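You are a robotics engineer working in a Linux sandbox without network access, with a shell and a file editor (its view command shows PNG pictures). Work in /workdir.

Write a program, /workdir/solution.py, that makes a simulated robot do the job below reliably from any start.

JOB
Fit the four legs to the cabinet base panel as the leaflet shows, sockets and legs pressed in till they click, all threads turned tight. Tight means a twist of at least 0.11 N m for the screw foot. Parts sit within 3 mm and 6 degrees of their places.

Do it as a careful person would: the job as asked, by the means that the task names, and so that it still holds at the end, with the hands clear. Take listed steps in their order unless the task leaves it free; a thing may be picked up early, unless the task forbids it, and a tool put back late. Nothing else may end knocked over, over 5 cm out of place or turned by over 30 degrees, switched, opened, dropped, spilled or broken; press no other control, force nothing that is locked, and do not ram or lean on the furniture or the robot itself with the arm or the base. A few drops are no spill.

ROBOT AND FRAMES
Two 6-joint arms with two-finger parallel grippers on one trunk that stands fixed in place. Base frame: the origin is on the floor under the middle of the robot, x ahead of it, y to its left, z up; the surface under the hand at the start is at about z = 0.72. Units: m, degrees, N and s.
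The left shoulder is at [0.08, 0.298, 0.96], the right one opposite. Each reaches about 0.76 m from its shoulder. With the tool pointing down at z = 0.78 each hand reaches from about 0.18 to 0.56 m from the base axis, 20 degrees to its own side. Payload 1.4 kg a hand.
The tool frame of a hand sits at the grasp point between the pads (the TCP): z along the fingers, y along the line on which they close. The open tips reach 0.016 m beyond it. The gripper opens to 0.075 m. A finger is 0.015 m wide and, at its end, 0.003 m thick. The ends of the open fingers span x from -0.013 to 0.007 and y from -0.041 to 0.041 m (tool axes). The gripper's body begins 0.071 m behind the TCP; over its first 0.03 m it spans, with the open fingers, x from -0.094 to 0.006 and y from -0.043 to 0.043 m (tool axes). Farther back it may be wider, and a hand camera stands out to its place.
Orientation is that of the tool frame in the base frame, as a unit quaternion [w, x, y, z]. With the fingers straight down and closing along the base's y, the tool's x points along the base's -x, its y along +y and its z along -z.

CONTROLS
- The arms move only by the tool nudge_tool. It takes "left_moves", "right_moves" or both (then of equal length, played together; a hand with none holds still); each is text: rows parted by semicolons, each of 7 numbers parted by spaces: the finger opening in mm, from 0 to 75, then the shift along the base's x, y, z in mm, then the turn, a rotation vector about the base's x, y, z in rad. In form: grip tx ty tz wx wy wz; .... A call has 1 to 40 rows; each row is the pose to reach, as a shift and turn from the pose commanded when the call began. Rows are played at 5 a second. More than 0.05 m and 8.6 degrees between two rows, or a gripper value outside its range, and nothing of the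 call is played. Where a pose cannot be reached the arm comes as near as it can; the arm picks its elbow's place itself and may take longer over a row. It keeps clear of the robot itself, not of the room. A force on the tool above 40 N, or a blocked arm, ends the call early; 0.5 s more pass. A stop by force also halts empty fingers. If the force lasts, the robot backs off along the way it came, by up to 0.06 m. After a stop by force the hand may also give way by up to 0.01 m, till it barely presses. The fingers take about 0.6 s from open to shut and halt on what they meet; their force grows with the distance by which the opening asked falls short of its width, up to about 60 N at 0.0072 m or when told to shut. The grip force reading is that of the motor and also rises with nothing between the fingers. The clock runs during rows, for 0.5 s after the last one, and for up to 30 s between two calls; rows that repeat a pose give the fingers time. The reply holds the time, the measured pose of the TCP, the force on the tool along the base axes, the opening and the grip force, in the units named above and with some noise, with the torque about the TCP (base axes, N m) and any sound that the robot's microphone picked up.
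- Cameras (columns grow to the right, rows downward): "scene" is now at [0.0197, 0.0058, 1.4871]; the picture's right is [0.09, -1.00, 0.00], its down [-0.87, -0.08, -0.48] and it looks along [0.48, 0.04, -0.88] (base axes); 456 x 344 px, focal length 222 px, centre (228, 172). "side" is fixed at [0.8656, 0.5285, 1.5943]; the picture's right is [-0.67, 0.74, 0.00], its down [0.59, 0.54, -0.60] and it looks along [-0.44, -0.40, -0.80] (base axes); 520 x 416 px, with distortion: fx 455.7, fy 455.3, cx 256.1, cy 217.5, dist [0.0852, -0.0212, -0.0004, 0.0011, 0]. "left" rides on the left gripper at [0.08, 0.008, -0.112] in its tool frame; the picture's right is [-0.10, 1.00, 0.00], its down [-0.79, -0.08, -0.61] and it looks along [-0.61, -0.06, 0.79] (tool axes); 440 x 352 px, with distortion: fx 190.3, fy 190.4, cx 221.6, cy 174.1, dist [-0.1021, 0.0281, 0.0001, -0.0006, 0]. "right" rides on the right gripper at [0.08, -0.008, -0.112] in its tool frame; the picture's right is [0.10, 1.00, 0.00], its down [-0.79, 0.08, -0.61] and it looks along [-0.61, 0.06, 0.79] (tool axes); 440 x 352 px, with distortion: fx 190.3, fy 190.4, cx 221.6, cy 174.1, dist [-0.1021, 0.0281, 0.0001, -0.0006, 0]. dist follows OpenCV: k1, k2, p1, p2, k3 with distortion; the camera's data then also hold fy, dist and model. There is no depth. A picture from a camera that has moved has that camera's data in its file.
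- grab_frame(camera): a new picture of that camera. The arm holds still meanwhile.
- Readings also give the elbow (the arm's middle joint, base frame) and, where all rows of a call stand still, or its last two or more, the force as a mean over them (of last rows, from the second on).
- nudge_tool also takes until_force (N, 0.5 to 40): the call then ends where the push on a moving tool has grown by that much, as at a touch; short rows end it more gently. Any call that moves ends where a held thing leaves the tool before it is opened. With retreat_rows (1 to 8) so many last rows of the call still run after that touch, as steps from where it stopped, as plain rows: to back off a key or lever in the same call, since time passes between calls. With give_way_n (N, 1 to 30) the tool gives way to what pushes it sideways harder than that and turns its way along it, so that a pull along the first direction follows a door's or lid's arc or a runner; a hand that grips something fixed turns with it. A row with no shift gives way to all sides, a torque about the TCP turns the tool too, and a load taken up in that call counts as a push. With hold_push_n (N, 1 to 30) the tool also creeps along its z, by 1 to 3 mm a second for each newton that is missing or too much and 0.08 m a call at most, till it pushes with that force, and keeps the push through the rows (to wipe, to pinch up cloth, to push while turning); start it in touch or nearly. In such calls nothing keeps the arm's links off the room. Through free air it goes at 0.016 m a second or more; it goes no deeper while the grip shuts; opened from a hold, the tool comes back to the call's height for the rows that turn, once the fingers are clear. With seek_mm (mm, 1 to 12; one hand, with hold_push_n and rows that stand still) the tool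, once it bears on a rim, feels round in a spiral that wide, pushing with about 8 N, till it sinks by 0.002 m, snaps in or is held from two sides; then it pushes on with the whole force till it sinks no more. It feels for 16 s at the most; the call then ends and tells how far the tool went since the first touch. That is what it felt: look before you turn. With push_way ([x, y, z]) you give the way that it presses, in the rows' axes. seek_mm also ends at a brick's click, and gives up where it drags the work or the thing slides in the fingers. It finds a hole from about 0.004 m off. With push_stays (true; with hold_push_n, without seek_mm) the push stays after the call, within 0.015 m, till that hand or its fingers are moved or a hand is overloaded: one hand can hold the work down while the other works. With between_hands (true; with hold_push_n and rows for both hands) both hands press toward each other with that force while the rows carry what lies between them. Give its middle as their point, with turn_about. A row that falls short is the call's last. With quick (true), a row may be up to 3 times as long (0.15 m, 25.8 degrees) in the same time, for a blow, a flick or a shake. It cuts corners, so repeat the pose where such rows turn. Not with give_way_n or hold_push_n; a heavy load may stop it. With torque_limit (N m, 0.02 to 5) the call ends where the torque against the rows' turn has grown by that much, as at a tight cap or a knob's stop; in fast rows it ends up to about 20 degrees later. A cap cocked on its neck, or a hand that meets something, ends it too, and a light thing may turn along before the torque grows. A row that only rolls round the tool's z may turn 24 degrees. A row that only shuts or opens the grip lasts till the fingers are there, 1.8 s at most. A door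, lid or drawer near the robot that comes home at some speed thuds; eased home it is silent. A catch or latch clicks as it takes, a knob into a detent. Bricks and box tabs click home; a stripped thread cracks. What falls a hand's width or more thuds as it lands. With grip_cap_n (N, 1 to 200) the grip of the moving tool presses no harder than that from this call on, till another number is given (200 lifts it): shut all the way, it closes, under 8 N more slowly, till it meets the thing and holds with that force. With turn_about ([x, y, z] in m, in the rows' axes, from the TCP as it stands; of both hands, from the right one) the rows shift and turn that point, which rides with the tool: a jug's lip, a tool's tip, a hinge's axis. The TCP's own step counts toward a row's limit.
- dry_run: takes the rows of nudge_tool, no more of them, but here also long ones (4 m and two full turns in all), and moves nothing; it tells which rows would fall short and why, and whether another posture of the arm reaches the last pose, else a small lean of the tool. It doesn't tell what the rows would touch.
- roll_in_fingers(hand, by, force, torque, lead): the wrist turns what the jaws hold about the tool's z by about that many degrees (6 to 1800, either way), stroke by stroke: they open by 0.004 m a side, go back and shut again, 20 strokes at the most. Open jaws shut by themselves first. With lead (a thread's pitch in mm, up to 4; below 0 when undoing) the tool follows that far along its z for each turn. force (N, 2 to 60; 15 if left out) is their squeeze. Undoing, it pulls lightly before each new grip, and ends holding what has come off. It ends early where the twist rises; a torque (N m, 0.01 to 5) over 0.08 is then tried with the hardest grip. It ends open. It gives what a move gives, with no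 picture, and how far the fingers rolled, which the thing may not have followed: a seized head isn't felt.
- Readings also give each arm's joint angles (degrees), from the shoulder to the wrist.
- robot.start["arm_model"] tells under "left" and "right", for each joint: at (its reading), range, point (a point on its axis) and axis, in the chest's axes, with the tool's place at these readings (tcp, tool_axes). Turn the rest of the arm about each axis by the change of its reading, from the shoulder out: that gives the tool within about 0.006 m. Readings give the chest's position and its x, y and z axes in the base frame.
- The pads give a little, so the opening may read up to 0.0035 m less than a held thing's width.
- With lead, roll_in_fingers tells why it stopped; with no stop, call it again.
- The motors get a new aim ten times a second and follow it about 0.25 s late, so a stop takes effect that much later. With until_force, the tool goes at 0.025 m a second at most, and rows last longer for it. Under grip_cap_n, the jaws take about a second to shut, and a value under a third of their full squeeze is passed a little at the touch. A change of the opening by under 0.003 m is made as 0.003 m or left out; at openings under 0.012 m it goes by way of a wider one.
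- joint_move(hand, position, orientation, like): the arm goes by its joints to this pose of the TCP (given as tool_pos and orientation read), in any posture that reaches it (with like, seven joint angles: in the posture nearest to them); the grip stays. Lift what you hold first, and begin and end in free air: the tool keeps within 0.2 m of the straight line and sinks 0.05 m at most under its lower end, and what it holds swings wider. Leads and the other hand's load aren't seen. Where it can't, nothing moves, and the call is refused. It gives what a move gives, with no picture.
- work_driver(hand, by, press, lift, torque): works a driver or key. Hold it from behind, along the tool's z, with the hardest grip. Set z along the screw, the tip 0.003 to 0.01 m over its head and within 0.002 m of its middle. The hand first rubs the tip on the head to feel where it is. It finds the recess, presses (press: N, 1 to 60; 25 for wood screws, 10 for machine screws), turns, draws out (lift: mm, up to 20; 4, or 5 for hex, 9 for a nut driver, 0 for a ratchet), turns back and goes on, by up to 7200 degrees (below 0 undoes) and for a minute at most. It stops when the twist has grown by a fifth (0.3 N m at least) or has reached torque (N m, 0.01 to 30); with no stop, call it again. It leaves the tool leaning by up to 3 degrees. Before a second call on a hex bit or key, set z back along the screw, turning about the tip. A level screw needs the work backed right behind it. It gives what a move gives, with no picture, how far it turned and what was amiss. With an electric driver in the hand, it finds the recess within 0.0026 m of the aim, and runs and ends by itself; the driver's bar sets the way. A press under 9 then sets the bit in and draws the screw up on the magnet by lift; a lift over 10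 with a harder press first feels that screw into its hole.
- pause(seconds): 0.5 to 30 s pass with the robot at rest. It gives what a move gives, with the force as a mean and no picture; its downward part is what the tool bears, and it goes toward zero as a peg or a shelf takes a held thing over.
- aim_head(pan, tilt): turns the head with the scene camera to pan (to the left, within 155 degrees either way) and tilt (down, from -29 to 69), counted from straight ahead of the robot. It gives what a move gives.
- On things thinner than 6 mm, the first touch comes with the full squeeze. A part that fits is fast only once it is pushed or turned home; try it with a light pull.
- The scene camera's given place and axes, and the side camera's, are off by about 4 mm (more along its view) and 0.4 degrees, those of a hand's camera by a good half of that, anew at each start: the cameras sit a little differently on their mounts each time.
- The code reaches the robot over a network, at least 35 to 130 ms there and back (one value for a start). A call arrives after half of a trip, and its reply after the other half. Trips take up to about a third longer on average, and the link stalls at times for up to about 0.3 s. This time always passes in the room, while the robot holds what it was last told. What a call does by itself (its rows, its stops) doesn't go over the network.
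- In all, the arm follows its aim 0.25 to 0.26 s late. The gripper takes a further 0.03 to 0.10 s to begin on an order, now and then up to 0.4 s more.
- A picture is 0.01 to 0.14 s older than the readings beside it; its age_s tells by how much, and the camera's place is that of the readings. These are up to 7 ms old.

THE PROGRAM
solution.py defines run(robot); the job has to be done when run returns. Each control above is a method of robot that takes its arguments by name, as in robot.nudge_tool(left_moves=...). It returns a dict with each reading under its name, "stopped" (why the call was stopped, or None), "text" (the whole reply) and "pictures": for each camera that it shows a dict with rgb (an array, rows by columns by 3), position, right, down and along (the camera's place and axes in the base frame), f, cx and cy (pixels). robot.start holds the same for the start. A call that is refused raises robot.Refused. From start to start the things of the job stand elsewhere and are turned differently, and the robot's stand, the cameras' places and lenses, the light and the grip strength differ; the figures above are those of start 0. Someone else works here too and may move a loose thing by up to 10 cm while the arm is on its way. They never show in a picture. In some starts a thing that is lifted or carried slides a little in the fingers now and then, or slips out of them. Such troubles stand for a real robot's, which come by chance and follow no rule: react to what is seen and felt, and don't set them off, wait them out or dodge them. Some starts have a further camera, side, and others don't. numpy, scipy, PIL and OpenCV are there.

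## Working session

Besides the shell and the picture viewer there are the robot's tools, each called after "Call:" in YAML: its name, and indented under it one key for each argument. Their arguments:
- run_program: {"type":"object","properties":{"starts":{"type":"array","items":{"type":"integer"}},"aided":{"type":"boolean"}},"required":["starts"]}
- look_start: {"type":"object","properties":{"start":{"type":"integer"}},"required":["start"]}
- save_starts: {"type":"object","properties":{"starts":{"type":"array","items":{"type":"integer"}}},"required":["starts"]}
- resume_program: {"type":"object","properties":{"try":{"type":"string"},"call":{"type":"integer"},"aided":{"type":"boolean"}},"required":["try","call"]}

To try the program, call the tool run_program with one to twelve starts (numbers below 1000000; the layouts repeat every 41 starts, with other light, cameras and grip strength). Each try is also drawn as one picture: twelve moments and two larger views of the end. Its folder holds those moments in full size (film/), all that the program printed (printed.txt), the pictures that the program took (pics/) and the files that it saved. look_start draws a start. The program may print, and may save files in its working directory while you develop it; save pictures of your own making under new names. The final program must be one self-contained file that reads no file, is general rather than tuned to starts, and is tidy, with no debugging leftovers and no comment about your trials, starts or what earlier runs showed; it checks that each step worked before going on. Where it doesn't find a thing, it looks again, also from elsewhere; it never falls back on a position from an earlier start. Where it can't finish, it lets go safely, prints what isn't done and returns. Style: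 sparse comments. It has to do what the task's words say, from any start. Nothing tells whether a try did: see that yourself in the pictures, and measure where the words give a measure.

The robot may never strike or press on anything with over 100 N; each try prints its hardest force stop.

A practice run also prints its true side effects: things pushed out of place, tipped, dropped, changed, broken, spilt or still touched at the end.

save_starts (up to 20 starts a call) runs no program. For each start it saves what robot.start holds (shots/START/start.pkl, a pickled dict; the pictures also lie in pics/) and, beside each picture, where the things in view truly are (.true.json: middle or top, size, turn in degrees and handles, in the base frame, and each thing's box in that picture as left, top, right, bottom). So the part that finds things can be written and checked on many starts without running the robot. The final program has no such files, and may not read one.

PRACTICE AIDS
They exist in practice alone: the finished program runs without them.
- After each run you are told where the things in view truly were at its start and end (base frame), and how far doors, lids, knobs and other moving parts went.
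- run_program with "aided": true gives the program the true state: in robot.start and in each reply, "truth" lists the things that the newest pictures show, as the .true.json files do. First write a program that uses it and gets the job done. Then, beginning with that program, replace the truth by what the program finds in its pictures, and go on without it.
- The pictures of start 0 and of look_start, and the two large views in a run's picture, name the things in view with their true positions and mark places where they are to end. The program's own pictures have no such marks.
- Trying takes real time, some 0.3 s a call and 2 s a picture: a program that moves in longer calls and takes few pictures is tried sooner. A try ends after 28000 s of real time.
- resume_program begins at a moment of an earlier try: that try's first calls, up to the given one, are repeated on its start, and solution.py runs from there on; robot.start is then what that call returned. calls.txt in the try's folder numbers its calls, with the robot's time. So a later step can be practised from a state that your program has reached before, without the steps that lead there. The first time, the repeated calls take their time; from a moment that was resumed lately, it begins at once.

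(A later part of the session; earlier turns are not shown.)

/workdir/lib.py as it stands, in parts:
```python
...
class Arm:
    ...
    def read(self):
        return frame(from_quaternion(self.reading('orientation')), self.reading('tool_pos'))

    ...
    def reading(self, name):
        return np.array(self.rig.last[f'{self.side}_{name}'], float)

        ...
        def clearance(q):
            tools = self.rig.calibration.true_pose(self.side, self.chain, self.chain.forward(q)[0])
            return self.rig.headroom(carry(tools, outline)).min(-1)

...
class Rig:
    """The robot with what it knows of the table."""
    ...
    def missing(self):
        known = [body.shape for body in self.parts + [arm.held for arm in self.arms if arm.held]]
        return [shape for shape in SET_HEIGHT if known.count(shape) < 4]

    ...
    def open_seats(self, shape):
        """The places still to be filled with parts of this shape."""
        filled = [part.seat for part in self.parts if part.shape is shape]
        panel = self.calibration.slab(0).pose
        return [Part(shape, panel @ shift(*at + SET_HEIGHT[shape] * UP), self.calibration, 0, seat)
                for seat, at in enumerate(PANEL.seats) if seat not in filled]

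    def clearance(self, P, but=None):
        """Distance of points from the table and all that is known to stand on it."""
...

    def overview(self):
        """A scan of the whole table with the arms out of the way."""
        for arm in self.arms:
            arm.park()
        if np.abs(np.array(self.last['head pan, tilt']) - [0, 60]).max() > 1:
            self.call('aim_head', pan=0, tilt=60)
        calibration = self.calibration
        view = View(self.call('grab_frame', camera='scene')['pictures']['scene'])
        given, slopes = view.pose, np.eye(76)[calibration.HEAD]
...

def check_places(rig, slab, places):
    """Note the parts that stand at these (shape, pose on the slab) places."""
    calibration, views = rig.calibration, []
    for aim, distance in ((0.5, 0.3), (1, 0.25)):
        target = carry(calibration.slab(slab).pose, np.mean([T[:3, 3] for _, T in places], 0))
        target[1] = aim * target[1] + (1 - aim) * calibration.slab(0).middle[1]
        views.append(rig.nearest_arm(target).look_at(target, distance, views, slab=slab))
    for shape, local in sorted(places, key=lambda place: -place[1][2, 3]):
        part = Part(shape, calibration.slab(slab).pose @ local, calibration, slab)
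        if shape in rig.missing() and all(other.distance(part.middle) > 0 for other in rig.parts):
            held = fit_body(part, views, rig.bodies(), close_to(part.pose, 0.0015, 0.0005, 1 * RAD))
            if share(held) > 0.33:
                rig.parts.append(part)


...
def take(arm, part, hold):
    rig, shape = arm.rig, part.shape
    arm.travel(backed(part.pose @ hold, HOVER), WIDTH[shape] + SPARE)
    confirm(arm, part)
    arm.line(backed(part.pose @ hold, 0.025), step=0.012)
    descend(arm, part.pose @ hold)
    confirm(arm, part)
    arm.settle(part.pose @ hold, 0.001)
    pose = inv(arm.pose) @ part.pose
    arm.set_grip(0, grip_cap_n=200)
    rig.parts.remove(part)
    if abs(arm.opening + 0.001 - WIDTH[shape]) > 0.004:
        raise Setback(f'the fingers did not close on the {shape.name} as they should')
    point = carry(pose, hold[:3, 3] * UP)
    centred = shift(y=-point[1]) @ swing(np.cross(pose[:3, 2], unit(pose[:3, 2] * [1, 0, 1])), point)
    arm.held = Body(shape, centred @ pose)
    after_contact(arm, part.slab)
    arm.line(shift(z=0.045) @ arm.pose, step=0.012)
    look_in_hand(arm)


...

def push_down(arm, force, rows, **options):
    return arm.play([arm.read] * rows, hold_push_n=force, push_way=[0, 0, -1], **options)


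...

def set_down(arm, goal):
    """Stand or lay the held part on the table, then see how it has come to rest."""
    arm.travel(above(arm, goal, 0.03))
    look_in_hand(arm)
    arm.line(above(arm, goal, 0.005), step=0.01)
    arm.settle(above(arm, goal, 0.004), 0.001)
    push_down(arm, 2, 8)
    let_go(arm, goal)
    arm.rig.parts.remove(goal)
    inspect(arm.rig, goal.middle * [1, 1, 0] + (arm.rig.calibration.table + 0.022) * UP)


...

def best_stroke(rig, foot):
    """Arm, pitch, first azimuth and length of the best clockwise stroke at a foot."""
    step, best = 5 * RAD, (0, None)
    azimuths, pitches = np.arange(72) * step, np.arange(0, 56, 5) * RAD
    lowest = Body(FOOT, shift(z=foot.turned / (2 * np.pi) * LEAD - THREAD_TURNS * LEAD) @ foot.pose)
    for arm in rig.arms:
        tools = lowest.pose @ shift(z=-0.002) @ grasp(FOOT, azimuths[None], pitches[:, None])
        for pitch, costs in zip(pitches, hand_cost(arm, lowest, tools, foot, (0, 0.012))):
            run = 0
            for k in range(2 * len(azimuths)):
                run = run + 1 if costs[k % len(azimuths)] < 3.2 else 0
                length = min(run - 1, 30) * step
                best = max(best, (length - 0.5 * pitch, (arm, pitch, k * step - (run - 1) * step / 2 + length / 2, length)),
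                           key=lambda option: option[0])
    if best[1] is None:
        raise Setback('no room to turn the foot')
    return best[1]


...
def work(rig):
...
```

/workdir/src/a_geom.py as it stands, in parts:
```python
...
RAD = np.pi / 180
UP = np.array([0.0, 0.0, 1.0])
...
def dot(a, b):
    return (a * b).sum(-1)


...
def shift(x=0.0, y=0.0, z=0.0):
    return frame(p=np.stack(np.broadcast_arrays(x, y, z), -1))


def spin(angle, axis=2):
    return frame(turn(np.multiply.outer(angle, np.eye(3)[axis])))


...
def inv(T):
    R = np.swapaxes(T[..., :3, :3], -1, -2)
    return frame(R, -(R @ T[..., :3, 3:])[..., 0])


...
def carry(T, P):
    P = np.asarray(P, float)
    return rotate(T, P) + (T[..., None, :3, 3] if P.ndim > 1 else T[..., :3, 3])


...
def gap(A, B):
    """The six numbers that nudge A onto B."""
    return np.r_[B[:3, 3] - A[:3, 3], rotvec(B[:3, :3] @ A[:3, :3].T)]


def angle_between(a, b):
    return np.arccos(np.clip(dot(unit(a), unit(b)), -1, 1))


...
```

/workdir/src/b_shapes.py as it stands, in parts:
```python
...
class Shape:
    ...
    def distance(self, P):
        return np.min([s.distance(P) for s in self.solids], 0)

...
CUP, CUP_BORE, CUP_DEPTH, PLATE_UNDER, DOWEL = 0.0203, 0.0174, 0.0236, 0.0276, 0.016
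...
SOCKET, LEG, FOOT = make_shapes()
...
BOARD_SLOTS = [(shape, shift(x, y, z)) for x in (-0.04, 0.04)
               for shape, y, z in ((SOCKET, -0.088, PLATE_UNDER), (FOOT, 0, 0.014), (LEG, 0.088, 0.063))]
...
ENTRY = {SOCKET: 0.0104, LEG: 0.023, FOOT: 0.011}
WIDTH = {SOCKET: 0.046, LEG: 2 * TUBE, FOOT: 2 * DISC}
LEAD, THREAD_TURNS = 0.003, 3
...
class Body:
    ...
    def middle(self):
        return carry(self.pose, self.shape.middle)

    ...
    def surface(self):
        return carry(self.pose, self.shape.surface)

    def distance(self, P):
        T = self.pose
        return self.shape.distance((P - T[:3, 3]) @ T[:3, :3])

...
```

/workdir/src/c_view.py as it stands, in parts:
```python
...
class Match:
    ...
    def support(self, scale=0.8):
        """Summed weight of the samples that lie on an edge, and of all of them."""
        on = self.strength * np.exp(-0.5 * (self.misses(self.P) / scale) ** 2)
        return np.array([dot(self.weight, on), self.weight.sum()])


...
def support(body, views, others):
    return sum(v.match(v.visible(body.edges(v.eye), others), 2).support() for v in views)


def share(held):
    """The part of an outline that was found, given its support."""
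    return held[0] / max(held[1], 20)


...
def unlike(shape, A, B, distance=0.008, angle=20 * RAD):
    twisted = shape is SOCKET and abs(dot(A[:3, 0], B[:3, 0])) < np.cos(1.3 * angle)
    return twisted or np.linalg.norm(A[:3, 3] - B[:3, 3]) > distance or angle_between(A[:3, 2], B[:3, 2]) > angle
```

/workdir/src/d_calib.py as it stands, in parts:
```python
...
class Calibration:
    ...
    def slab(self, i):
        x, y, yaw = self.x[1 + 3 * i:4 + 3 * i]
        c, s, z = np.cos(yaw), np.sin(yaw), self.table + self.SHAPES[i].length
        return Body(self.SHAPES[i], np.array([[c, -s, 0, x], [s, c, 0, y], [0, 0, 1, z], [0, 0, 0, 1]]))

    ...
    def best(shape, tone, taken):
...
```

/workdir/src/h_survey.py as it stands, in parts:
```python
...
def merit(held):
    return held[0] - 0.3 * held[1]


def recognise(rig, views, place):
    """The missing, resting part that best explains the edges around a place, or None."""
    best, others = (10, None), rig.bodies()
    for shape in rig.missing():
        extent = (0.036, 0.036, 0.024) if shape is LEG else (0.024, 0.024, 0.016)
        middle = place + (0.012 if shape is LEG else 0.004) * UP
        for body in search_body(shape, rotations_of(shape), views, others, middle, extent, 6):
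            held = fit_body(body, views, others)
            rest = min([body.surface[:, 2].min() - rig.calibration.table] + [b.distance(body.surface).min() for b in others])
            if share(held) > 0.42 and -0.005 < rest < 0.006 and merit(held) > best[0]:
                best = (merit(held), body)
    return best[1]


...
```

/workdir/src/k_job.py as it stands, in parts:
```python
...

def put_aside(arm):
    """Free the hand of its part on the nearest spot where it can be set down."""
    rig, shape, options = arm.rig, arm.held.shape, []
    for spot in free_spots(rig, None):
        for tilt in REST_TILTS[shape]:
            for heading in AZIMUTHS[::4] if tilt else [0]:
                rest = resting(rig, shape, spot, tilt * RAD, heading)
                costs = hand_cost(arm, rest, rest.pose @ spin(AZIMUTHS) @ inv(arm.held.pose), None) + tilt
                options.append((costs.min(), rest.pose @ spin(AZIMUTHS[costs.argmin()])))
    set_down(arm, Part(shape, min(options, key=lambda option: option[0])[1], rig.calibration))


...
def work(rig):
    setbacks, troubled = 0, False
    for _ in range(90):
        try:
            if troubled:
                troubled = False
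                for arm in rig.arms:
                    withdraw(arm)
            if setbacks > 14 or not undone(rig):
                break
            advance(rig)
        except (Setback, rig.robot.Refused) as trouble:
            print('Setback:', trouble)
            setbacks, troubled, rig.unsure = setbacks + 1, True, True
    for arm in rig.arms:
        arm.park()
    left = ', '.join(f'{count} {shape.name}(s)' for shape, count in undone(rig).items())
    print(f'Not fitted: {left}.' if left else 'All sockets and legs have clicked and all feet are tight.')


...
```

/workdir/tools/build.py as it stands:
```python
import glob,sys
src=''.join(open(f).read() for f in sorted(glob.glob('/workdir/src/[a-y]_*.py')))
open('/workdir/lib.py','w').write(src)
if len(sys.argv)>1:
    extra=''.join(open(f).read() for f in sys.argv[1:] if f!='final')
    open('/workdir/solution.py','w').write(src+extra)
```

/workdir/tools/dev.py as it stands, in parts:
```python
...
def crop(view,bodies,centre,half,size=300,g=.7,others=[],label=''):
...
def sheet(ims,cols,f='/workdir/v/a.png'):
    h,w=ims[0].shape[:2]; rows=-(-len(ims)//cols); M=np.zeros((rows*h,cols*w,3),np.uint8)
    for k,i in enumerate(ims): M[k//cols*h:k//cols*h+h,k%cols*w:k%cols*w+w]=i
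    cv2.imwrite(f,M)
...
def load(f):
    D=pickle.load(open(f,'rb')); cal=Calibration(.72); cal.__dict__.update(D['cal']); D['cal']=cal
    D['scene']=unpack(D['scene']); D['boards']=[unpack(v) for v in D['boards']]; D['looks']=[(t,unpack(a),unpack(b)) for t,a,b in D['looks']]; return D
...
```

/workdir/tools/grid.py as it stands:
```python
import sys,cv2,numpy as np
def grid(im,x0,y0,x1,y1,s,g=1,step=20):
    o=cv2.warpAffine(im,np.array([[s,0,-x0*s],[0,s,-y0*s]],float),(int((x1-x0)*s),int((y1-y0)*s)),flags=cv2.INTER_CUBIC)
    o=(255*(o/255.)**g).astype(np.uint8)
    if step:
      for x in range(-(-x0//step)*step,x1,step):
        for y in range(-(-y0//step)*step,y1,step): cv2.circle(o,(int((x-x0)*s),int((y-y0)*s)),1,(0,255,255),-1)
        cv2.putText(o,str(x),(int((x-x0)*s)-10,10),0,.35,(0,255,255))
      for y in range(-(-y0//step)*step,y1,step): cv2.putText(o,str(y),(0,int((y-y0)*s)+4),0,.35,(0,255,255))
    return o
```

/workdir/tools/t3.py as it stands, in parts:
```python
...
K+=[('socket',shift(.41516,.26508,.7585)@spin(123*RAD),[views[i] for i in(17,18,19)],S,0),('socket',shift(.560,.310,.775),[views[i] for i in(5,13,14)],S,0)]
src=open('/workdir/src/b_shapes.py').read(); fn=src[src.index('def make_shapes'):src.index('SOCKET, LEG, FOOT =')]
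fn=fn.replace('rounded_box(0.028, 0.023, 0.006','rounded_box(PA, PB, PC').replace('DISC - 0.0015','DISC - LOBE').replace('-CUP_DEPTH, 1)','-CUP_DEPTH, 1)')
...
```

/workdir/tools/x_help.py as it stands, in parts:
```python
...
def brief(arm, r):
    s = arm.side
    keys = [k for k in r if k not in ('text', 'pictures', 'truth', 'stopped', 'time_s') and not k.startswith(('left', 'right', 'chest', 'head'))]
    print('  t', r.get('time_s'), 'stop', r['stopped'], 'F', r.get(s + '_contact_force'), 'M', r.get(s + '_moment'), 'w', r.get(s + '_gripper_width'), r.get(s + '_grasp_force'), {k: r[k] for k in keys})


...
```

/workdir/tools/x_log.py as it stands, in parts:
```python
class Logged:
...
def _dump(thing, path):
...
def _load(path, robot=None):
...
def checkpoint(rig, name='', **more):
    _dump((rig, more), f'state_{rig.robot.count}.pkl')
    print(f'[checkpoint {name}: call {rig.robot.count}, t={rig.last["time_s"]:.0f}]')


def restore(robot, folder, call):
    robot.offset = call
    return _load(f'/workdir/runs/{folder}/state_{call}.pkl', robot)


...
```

```bash
cd /workdir; df -h . | tail -1; du -sh runs/012_start0; ls runs/012_start0 runs/012_start0/pics | head -40; head -12 runs/012_start0/calls.txt | cut -c1-200; python3 - <<'E'
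import pickle
L=pickle.load(open('/workdir/runs/012_start0/log.pkl','rb'))
for n,k,o in L[:40]:
    if n=='grab_frame': print(o['text'][-300:], list(o['pictures'][k['camera']].keys()), type(o['truth'])); break
E
```

```text
/dev/vda        252G  2.3G   79G   3% /
8.7M	runs/012_start0
runs/012_start0:
calls.txt
film
film.png
log.pkl
pics
printed.txt
solution.py
state_103.pkl
state_108.pkl
state_113.pkl
state_118.pkl
state_123.pkl
state_98.pkl
views.pkl

runs/012_start0/pics:
114_left.json
114_left.png
121_left.json
121_left.png
127_left.json
127_left.png
133_left.json
133_left.png
140_left.json
140_left.png
146_left.json
146_left.png
151_left.json
151_left.png
1 3.0 s nudge_tool
2 5.9 s nudge_tool
3 7.0 s aim_head
4 7.1 s grab_frame
5 14.6 s nudge_tool
6 14.6 s grab_frame
7 16.1 s nudge_tool
8 16.2 s grab_frame
9 20.3 s nudge_tool
10 20.6 s grab_frame
11 25.5 s nudge_tool
12 26.9 s nudge_tool
taken ['position', 'right', 'down', 'along', 'f', 'cx', 'cy', 'fy', 'dist', 'model', 'age_s', 'rgb'] <class 'list'>
```

```bash
cd /workdir; cat > tools/x_dev.py <<'E'


import functools, os, time
_log, _rig, _last_view = None, None, [None]


def note(*a):
    global _log
    _log = _log or open('dev.txt', 'w')
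    print(f'{_rig.robot.count} {_rig.last["time_s"]:.0f}s' if _rig else '', *a, file=_log, flush=True)


def mg(A, B):
    return (gap(A, B) * np.repeat([1000, 1 / RAD], 3)).round(1)


def desc(b):
    return f'{b.shape.name}{b.middle.round(3).tolist()}/{angle_between(b.axis, UP) / RAD:.0f}' if b else None


def keep(label, view, bodies):
    _dump((label, view, [Body(b.shape, b.pose) for b in bodies]), f'view_{view.call:03d}.pkl')


def things():
    for n, k, o in _rig.robot.log[::-1]:
        if isinstance(o, dict) and 'truth' in o:
            return o['truth']
    return []


def true_rel(body):
    """truth minus estimate of the middle, both relative to the panel"""
    T = things()
    p = [t for t in T if 'panel' in t['name']]
    c = [t for t in T if body.shape.name in t['name'].split()[-1]]
    if not p or not c:
        return ''
    P = shift(*p[0]['centre']) @ shift(z=0.009) @ spin(p[0]['yaw'] * RAD)
    E = _rig.calibration.slab(0).pose
    if dot(P[:3, 0], E[:3, 0]) < 0:
        P = P @ spin(np.pi)
    d = [(carry(E @ inv(P), t['centre']) - body.middle, t) for t in c]
    d, t = min(d, key=lambda x: np.linalg.norm(x[0]))
    return f"TRUE{(d * 1000).round(1)} tilt {t['tilt']} est {angle_between(body.axis, UP) / RAD:.1f}"


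def wrap(owner, name):
    def deco(f):
        old = getattr(owner, name) if owner else globals()[name]
        new = functools.wraps(old)(lambda *a, **k: f(old, *a, **k))
        setattr(owner, name, new) if owner else globals().__setitem__(name, new)
    return deco


def shares(view):
    return ' '.join(f'{i}:{share(h):.2f}/{h[1]:.0f}' for i, h in view.support.items())


@wrap(Rig, 'call')
def _(old, rig, name, **k):
    global _rig
    _rig = rig
    r = old(rig, name, **k)
    if r.get('stopped') or r.get('heard'):
        side = 'left' if 'left_moves' in k else 'right'
        note('  !', {a: b for a, b in k.items() if 'moves' not in a}, str(r.get('stopped'))[:110], r.get('heard'), r.get(side + '_contact_force'))
    return r


@wrap(Arm, 'look')
def _(old, arm, *a, **k):
    v = old(arm, *a, **k)
    v.call = arm.rig.robot.count
    _last_view[0] = v
    keep('look', v, arm.rig.bodies() + v.held)
    low = [i for i, h in v.support.items() if share(h) < 0.6]
    if low:
        note('  look', shares(v))
    return v


@wrap(Rig, 'overview')
def _(old, rig):
    s = old(rig)
    s.view.call = rig.robot.count
    keep('overview', s.view, rig.bodies())
    note('overview', shares(s.view), 'missing', [x.name for x in rig.missing()])
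    return s


@wrap(None, 'check_places')
def _(old, rig, slab, places):
    n = len(rig.parts)
    old(rig, slab, places)
    note('places', slab, ''.join(p.shape.name[0] for p in rig.parts[n:]), shares(_last_view[0]))


@wrap(None, 'inspect')
def _(old, rig, place):
    n, t0 = len(rig.parts), time.time()
    old(rig, place)
    b = rig.parts[-1] if len(rig.parts) > n else None
    note('inspect', place.round(3).tolist(), desc(b), b and f'{share(support(b, _last_view, rig.bodies(b))):.2f} {true_rel(b)}')
    keep('inspect', _last_view[0], [b] if b else [Body(FOOT, shift(*place))])


@wrap(None, 'plan')
def _(old, rig, shape):
    t0 = time.process_time()
    m = old(rig, shape)
    tilt = [round(angle_between((b.pose @ m.hold)[:3, 2], -UP) / RAD) for b in (m.part, m.goal)]
    pitch = np.arctan2(m.hold[2, 0], -m.hold[2, 2]) / RAD
    note('PLAN', m.arm.side, desc(m.part), '->', m.goal.seat, desc(m.goal), f'cost {m.cost:.2f} pitch {pitch:.0f} tool tilts {tilt} cpu {time.process_time() - t0:.1f}')
    return m


@wrap(None, 'confirm')
def _(old, arm, part):
    p0 = part.pose
    try:
        h = old(arm, part)
        note('  confirm', f'{share(h):.2f}/{h[1]:.0f}', mg(p0, part.pose), true_rel(part))
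    finally:
        keep('confirm', _last_view[0], [part])


@wrap(None, 'look_in_hand')
def _(old, arm, *a):
    p0 = arm.held.pose
    try:
        h = old(arm, *a)
        note('  in hand', f'{share(h):.2f}/{h[1]:.0f}', mg(p0, arm.held.pose), f'w {arm.opening * 1000:.1f}', shares(_last_view[0]), true_rel(Body(arm.held.shape, arm.pose @ arm.held.pose)))
    finally:
        if arm.held:
            keep('in hand', _last_view[0], [Body(arm.held.shape, _last_view[0].tool @ arm.held.pose)])


_goal = [None]


@wrap(None, 'set_in')
def _(old, arm, goal):
    _goal[0] = goal
    old(arm, goal)


@wrap(None, 'set_down')
def _(old, arm, goal):
    _goal[0] = goal
    old(arm, goal)


@wrap(None, 'push_down')
def _(old, arm, force, rows, **k):
    before = mg(_goal[0].pose, arm.pose @ arm.held.pose)
    r = old(arm, force, rows, **k)
    note('  push', force, k or '', before[:3], '->', mg(_goal[0].pose, arm.pose @ arm.held.pose), 'F', arm.reading('contact_force'))
    return r


@wrap(None, 'best_stroke')
def _(old, rig, foot):
    r = old(rig, foot)
    note('STROKE', r[0].side, np.round(np.array(r[1:]) / RAD))
    return r


@wrap(None, 'twist')
def _(old, arm, foot, angle, step, torque):
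    r = old(arm, foot, angle, step, torque)
    T = things()
    t = [t for t in T if 'foot' in t['name'] and np.linalg.norm(np.array(t['centre']) - foot.middle) < 0.03]
    note('  twist', round(foot.turned / RAD), '+', round(r[0] / RAD, 1), r[1], 'M', arm.reading('moment'), 'F', arm.reading('contact_force'), f'w {arm.opening * 1000:.1f}',
         'panel', (arm.rig.calibration.x[1:4] * [1000, 1000, 1 / RAD]).round(1), [(x['centre'][2], x['yaw'], x['tilt']) for x in t])
    return r


@wrap(None, 'advance')
def _(old, rig):
    _dump((rig, {}), f'state_{rig.robot.count}.pkl')
    note('-- state', rig.robot.count, f'real {time.time() - _t0:.0f}')
    try:
        return old(rig)
    except Exception as e:
        note('SETBACK', repr(e))
        raise


_t0 = time.time()


def run(robot):
    global _rig
    import pickle
    np.set_printoptions(suppress=True, precision=2, linewidth=200)
    r = Logged(robot)
    try:
        if RESUME:
            _rig = restore(r, *RESUME)[0]
            _rig.last = robot.start
        else:
            _rig = Rig(r)
        work(_rig)
    finally:
        note('END', f'real {time.time() - _t0:.0f}')
        pickle.dump([(n, k, {a: b for a, b in o.items() if a != 'pictures'} if isinstance(o, dict) else o) for n, k, o in r.log], open('log.pkl', 'wb'))
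E
cat > tools/dev_build.sh <<'E'
#!/bin/bash
# usage: dev_build.sh [folder call]
cd /workdir
if [ -n "$1" ]; then echo "RESUME = ('$1', $2)" > /tmp/resume.py; else echo "RESUME = None" > /tmp/resume.py; fi
python3 tools/build.py tools/x_log.py /tmp/resume.py tools/x_dev.py $EXTRA
E
chmod +x tools/dev_build.sh
cat > tools/show.py <<'E'
import sys
sys.path.insert(0,'/workdir/tools')
import dev, lib
from dev import *
exec(open('/workdir/tools/x_log.py').read(), vars(lib))
def view(run,n): return lib._load(glob.glob(f'/workdir/runs/{run}*/view_{int(n):03d}.pkl')[0])
def state(run,n): return lib._load(glob.glob(f'/workdir/runs/{run}*/state_{n}.pkl')[0])[0]
if __name__=='__main__':
    half=float(sys.argv[3]) if len(sys.argv)>3 else .06
    size=int(sys.argv[4]) if len(sys.argv)>4 else 300
    ims=[]
    for n in sys.argv[2].split(','):
        label,v,bodies=view(sys.argv[1],n)
        if half==0 or label in('look','overview'):
            c=carry(v.pose,[0,0,1]); ims.append(crop(v,bodies,c,220/v.focal[0],size,label=f'{n} {label}'))
        else: ims.append(crop(v,bodies,bodies[0].middle,half,size,label=f'{n} {label}'))
    sheet(ims,min(len(ims),1560//size))
E
tools/dev_build.sh; python3 -c "import solution"
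```

```text
(no output)
```

Call:
run_program:
  starts: [0]
  aided: true

```text
start 0: the program ran to its end; ended at 2213 s after 921 calls; force stops 0; side effects: none; picture: runs/014_start0/film.png
truly, at the start (base frame, m): cabinet base panel middle [0.54, 0.05, 0.729], turned -90.0 degrees; leg socket middle [0.409, 0.262, 0.739], turned 123.0 degrees; leg socket middle [0.555, 0.307, 0.756], turned 0.0 degrees; leg socket middle [0.59, -0.205, 0.756], turned 177.0 degrees; leg socket middle [0.449, -0.081, 0.757], turned 128.0 degrees; cabinet leg middle [0.475, 0.483, 0.767], turned 0.0 degrees; cabinet leg middle [0.555, 0.483, 0.767], turned 0.0 degrees; cabinet leg middle [0.581, -0.381, 0.767], turned 177.0 degrees; cabinet leg middle [0.501, -0.377, 0.767], turned 177.0 degrees; screw foot middle [0.475, 0.395, 0.744], turned 0.0 degrees; screw foot middle [0.555, 0.395, 0.744], turned 0.0 degrees; screw foot middle [0.586, -0.293, 0.744], turned 177.0 degrees; screw foot middle [0.506, -0.289, 0.744], turned 177.0 degrees; pine parts board middle [0.515, 0.395, 0.733], turned 0.0 degrees; brown parts board middle [0.546, -0.291, 0.733], turned 177.0 degrees
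truly, at the end (base frame, m): cabinet base panel middle [0.54, 0.05, 0.729], turned -90.0 degrees; leg socket middle [0.409, 0.262, 0.739], turned 123.0 degrees; leg socket middle [0.555, 0.307, 0.756], turned 0.0 degrees; leg socket middle [0.591, -0.204, 0.756], turned 177.0 degrees; leg socket middle [0.376, 0.184, 0.738], turned 140.0 degrees; cabinet leg middle [0.475, 0.483, 0.767], turned 0.0 degrees; cabinet leg middle [0.555, 0.483, 0.767], turned 0.0 degrees; cabinet leg middle [0.582, -0.381, 0.767], turned 177.0 degrees; cabinet leg middle [0.502, -0.377, 0.767], turned 177.0 degrees; screw foot middle [0.475, 0.395, 0.744], turned 0.0 degrees; screw foot middle [0.555, 0.395, 0.744], turned 0.0 degrees; screw foot middle [0.586, -0.293, 0.744], turned 177.0 degrees; screw foot middle [0.506, -0.289, 0.744], turned 177.0 degrees
Setback: the fingers did not close on the socket as they should
Setback: the fingers did not close on the socket as they should
Setback: the fingers did not close on the socket as they should
Setback: the fingers did not close on the socket as they should
Setback: the fingers did not close on the socket as they should
Setback: the fingers did not close on the socket as they should
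Setback: the fingers did not close on the socket as they should
Setback: the fingers did not close on the socket as they should
Setback: the fingers did not close on the socket as they should
Setback: the socket did not go in
Setback: the fingers did not close on the socket as they should
Setback: the socket is not where it was seen
Setback: the fingers did not close on the socket as they should
Setback: the fingers did not close on the socket as they should
Setback: the fingers did not close on the socket as they should
Not fitted: 4 socket(s), 4 leg(s), 4 foot(s).
```

```bash
cd /workdir; head -50 runs/014_start0/dev.txt | cut -c1-220; grep -n -B14 -A3 "did not go in" runs/014_start0/dev.txt | cut -c1-250; tail -2 runs/014_start0/dev.txt; python3 - <<'E'
import pickle
L=pickle.load(open('/workdir/runs/014_start0/log.pkl','rb'))
for i,(n,k,o) in enumerate(L):
    if k.get('grip_cap_n')==200 and ('left_moves' in k and k['left_moves'].startswith('0.0') or k.get('right_moves','').startswith('0.0')):
        s='left' if 'left_moves' in k else 'right'; print(i,s,o[s+'_gripper_width'],o[s+'_grasp_force'],end='; ')
E
```

```text
0 0s -- state 0 real 0
4 7s overview 0:0.97/251 1:0.82/166 2:0.76/166 missing ['socket', 'leg', 'foot']
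8 18s places 1 llsff 0:0.83/166 1:0.82/139 2:0.83/82
14 30s places 2 llsff 0:0.97/130 2:0.83/126
20 43s inspect [0.404, 0.266, 0.742] socket[0.416, 0.265, 0.739]/0 0.75 TRUE[-0.8  1.   0.5] tilt 0 est 0.3
27 65s inspect [0.444, -0.079, 0.756] socket[0.456, -0.076, 0.757]/0 0.83 TRUE[ 0.1 -0.2  0.2] tilt 0 est 0.3
27 65s -- state 27 real 59
27 65s PLAN right socket[0.596, -0.201, 0.756]/1 -> 0 socket[0.609, -0.075, 0.747]/0 cost 1.38 pitch -35 tool tilts [35, 35] cpu 3.6
29 75s   confirm 0.87/126 [ 1.7  1.  -0.1 -0.2  0.3  1. ] TRUE[0.3 0.2 0.2] tilt 0 est 0.3
35 80s   confirm 0.88/115 [ 0.3 -0.   0.1 -0.1 -0.2  0.2] TRUE[0.  0.4 0.2] tilt 0 est 0.5
37 83s SETBACK Setback('the fingers did not close on the socket as they should')
39 86s -- state 39 real 79
42 91s overview 0:0.99/235 1:0.96/132 2:0.79/154 missing ['socket']
47 102s inspect [0.594, -0.199, 0.765] None None
50 113s overview 0:0.99/235 1:0.96/131 2:0.78/154 missing ['socket']
54 122s inspect [0.595, -0.199, 0.765] None None
61 145s inspect [0.426, 0.204, 0.742] None None
70 178s inspect [0.422, -0.097, 0.742] socket[0.454, -0.077, 0.76]/7 0.49 TRUE[ 2.3  1.4 -3.3] tilt 0 est 7.0
70 178s -- state 70 real 166
70 178s PLAN right socket[0.454, -0.077, 0.76]/7 -> 0 socket[0.61, -0.075, 0.747]/0 cost 2.72 pitch -45 tool tilts [41, 45] cpu 3.0
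72 184s   confirm 0.45/122 [-0.4 -1.5 -0.4 -0.6 -1.2 -0.5] TRUE[ 2.4  3.1 -3. ] tilt 0 est 5.9
76 188s   confirm 0.44/81 [ 0.3  0.8  0.2 -1.7  0.2  2. ] TRUE[ 2.1  2.9 -3.1] tilt 0 est 6.8
80 191s SETBACK Setback('the fingers did not close on the socket as they should')
82 195s -- state 82 real 182
85 200s overview 0:0.99/234 1:0.96/131 2:0.79/155 missing ['socket']
90 211s inspect [0.594, -0.199, 0.765] None None
93 222s overview 0:0.99/234 1:0.96/131 2:0.79/155 missing ['socket']
97 231s inspect [0.594, -0.199, 0.765] None None
101 246s   look 0:0.95/193 1:0.95/99 2:0.57/34
103 251s   look 0:0.96/156 2:0.36/52
103 251s inspect [0.426, 0.204, 0.742] None None
107 262s inspect [0.426, 0.078, 0.742] None None
112 277s inspect [0.273, 0.684, 0.742] None None
116 289s inspect [0.371, 0.252, 0.742] None None
120 302s inspect [0.344, 0.683, 0.742] None None
125 316s inspect [0.413, 0.682, 0.742] None None
130 332s   look 0:0.99/214 1:0.98/75 2:0.52/11
133 340s places 0  0:0.96/90 2:0.83/128
137 344s places 0  0:0.98/119 2:0.87/78
143 356s places 0  0:0.92/193 1:0.81/49 2:0.79/103
147 361s places 0  0:0.91/104 1:0.97/89
150 368s overview 0:0.97/251 1:0.82/166 2:0.76/166 missing ['socket', 'leg', 'foot']
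155 376s places 1 llsff 0:0.84/171 1:0.81/138 2:0.83/83
161 389s places 2 llsff 0:0.98/125 2:0.81/125
167 402s inspect [0.413, 0.266, 0.742] socket[0.417, 0.266, 0.739]/0 0.71 TRUE[-0.7  0.7 -0.1] tilt 0 est 0.3
175 424s inspect [0.444, -0.074, 0.756] socket[0.455, -0.075, 0.757]/0 0.89 TRUE[0.2 0.1 0.1] tilt 0 est 0.4
175 424s -- state 175 real 396
175 424s PLAN right socket[0.598, -0.2, 0.756]/0 -> 0 socket[0.61, -0.075, 0.747]/0 cost 1.38 pitch -35 tool tilts [35, 35] cpu 3.1
177 434s   confirm 0.86/126 [ 0.4  0.3 -0.1  0.1  0.1  0.5] TRUE[-0.1 -0.6  0.3] tilt 0 est 0.2
180 436s   confirm 0.85/112 [ 0.4  0.  -0.1  0.  -0.1 -0. ] TRUE[-0.6 -0.5  0.3] tilt 0 est 0.3
212-774 1886s   in hand 0.46/100 [  4.5  -0.1   2.5   0.3 -10.2   0.5] w 41.3 0:0.96/162 1:0.90/132 2:0.53/13 TRUE[ 1.8  4.5 -1.2] tilt 16 est 9.8
213-776 1887s   look 0:0.48/129 1:0.38/82 2:0.08/17
214-776 1887s   in hand 0.44/101 [ 0.4  0.3 -0.4 -0.4 -5.6 -0.1] w 41.3 0:0.48/129 1:0.38/82 2:0.08/17 TRUE[10.1 -7.2 17. ] tilt 9 est 5.5
215-781 1897s   push 4  [-6.9 -2.8  3.2] -> [ 2.4  1.1 11.   0.2 -1.  -0.4] F [0.3 0.1 6.5]
216-782 1914s   push 10 {'seek_mm': 4} [ 2.4  1.1 11. ] -> [20.4  7.9 36.   3.4 -6.7 -0.5] F [-2.2 -2.5 24.4]
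217-784 1914s   in hand 0.43/97 [-1.4  0.2 -0.5  0.5  9.3  0.1] w 40.9 0:0.62/146 1:0.94/79 2:0.62/44 TRUE[ 1.2 -9.1 -1.8] tilt 14 est 10.4
218-786 1916s   in hand 0.52/96 [-0.4 -0.1 -0.1  0.2  2.5  0.8] w 40.9 0:0.76/137 1:0.75/84 2:0.61/25 TRUE[ 6.5  4.5 -2.5] tilt 5 est 3.2
219-791 1923s   push 4  [-0.5  1.  14.1] -> [ 4.   3.   8.5  0.6 -0.9  0.2] F [-4.3 -1.8  5.9]
220-792 1940s   push 10 {'seek_mm': 6} [4.  3.  8.5] -> [ 7.1 -5.2  6.2  4.8 -4.8  1.9] F [5.2 2.2 9.6]
221-794 1941s   look 0:0.95/118 1:0.80/84 2:0.11/25
222-794 1941s   in hand 0.57/96 [-0.5 -0.  -0.1  0.6  3.4  1.1] w 40.6 0:0.95/118 1:0.80/84 2:0.11/25 TRUE[ 2.3  2.7 -1.7] tilt 0 est 1.2
223-796 1942s   in hand 0.58/96 [ 0.  -0.  -0.1  0.7  0.3  1.1] w 40.6 0:0.93/130 1:0.71/85 2:0.65/25 TRUE[ 1.7  3.2 -2. ] tilt 2 est 1.6
224-801 1949s   push 4  [-0.9  0.4 12.3] -> [ 2.5  2.7 10.4  0.8 -1.   0.2] F [ 0.3 -0.3  6.2]
225-802 1966s   push 10 {'seek_mm': 8} [ 2.5  2.7 10.4] -> [ 4.1 -6.   7.5  4.6 -4.3  2.6] F [-6.1  0.7 12. ]
226:803 1967s SETBACK Setback('the socket did not go in')
227-804 1969s -- state 804 real 1936
228-806 1972s   in hand 0.46/95 [-0.2  0.1  0.   0.4  1.4 -0. ] w 40.6 0:0.99/78 1:0.87/65 TRUE[-0.3  2.2 -1.6] tilt 2 est 2.0
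229-810 1977s   push 2  [-0.1  0.4  4.6] -> [ 1.1  2.2  0.6  0.1 -0.1 -0.2] F [-2.8 -2.4  4.3]
917 2202s SETBACK Setback('the fingers did not close on the socket as they should')
921 2213s END real 2168
37 right 0.0395 59.7; 80 right 0.0403 60.1; 185 right 0.0395 60.4; 225 right 0.0406 60.0; 341 right 0.0395 60.1; 454 right 0.0395 60.4; 562 right 0.0395 59.7; 670 right 0.0395 60.4; 721 right 0.0399 60.0; 770 right 0.0413 59.7; 836 right 0.0403 59.8; 871 right 0.0403 59.9; 895 right 0.0395 59.4; 917 right 0.0395 60.3; 
```

```bash
cd /workdir; python3 - <<'E'
def sub(p,a,b):
    p='/workdir/'+p; s=open(p).read(); assert a in s,a; open(p,'w').write(s.replace(a,b))
sub('src/b_shapes.py','WIDTH = {SOCKET: 0.046,','WIDTH = {SOCKET: 2 * CUP,')
sub('src/h_survey.py','''def recognise(rig, views, place):''','''def can_rest(rig, body):
    """Whether a part could be there: in a slot or seat, or else touching something without sinking into it."""
    if any(part.distance(body.middle) < 0.002 for part in rig.parts):
        return False
    slots = [rig.calibration.slab(i).pose @ slot for i in (1, 2) for shape, slot in BOARD_SLOTS if shape is body.shape]
    if any(not unlike(body.shape, body.pose, pose) for pose in slots + [seat.pose for seat in rig.open_seats(body.shape)]):
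        return True
    return -0.005 < rig.clearance(body.surface, known_only=True).min() < 0.006


def recognise(rig, views, place):''')
sub('src/h_survey.py','''            rest = min([body.surface[:, 2].min() - rig.calibration.table] + [b.distance(body.surface).min() for b in others])
            if share(held) > 0.42 and -0.005 < rest < 0.006 and merit(held) > best[0]:
''','''            if share(held) > 0.42 and merit(held) > best[0] and can_rest(rig, body):
''')
sub('src/h_survey.py','''    return -0.005 < rig.clearance(body.surface, known_only=True).min() < 0.006
''','''    gaps = [body.surface[:, 2] - rig.calibration.table] + [other.distance(body.surface) for other in rig.bodies()]
    return -0.005 < np.min(gaps) < 0.006
''')
sub('src/k_job.py','setbacks > 14','setbacks > PATIENCE')
sub('src/k_job.py','def put_aside(arm):','PATIENCE = 14\n\n\ndef put_aside(arm):')
sub('tools/x_dev.py','_t0 = time.time()\n','_t0 = time.time()\nPATIENCE = 2\n')
sub('tools/x_dev.py','np.arctan2(m.hold[2, 0]','np.arctan2(-m.hold[2, 0]')
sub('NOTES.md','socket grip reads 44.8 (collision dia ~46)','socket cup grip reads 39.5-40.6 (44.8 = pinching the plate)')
E
tools/dev_build.sh; python3 tools/show.py 014 29,35,770,772,774,776 .06 260 2>&1 | tail -3; ls runs/014_start0/view_7[67]*
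```

```text
    def view(run,n): return lib._load(glob.glob(f'/workdir/runs/{run}*/view_{int(n):03d}.pkl')[0])
                                      ~~~~~~~~~~~~~~~~~~~~~~~~~~~~~~~~~~~~~~~~~~~~~~~~~~~~~~~~^^^
IndexError: list index out of range
runs/014_start0/view_761.pkl
runs/014_start0/view_768.pkl
runs/014_start0/view_772.pkl
runs/014_start0/view_774.pkl
runs/014_start0/view_776.pkl
```

Call:
run_program:
  starts: [0]
  aided: true

```text
start 0: the program ran to its end; ended at 1238 s after 741 calls; force stops 0; side effects: none; picture: runs/015_start0/film.png
truly, at the start (base frame, m): cabinet base panel middle [0.54, 0.05, 0.729], turned -90.0 degrees; leg socket middle [0.409, 0.262, 0.739], turned 123.0 degrees; leg socket middle [0.555, 0.307, 0.756], turned 0.0 degrees; leg socket middle [0.59, -0.205, 0.756], turned 177.0 degrees; leg socket middle [0.449, -0.081, 0.757], turned 128.0 degrees; cabinet leg middle [0.475, 0.483, 0.767], turned 0.0 degrees; cabinet leg middle [0.555, 0.483, 0.767], turned 0.0 degrees; cabinet leg middle [0.581, -0.381, 0.767], turned 177.0 degrees; cabinet leg middle [0.501, -0.377, 0.767], turned 177.0 degrees; screw foot middle [0.475, 0.395, 0.744], turned 0.0 degrees; screw foot middle [0.555, 0.395, 0.744], turned 0.0 degrees; screw foot middle [0.586, -0.293, 0.744], turned 177.0 degrees; screw foot middle [0.506, -0.289, 0.744], turned 177.0 degrees; pine parts board middle [0.515, 0.395, 0.733], turned 0.0 degrees; brown parts board middle [0.546, -0.291, 0.733], turned 177.0 degrees
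truly, at the end (base frame, m): cabinet base panel middle [0.544, 0.05, 0.729], turned -89.0 degrees; leg socket middle [0.48, 0.179, 0.747], turned 91.0 degrees; leg socket middle [0.604, 0.181, 0.747], turned -89.0 degrees; leg socket middle [0.609, -0.079, 0.747], turned -89.0 degrees; leg socket middle [0.485, -0.081, 0.747], turned -89.0 degrees; cabinet leg middle [0.48, 0.179, 0.786], turned -49.0 degrees; cabinet leg middle [0.604, 0.181, 0.786], turned -38.0 degrees; cabinet leg middle [0.609, -0.079, 0.786], turned -119.0 degrees; cabinet leg middle [0.485, -0.081, 0.786], turned 171.0 degrees; screw foot middle [0.48, 0.179, 0.825], turned 124.0 degrees; screw foot middle [0.604, 0.181, 0.825], turned 21.0 degrees; screw foot middle [0.609, -0.079, 0.825], turned 162.0 degrees; screw foot middle [0.485, -0.081, 0.825], turned 132.0 degrees
Setback: the foot did not go in
Setback: the panel is not where it was
All sockets and legs have clicked and all feet are tight.
```

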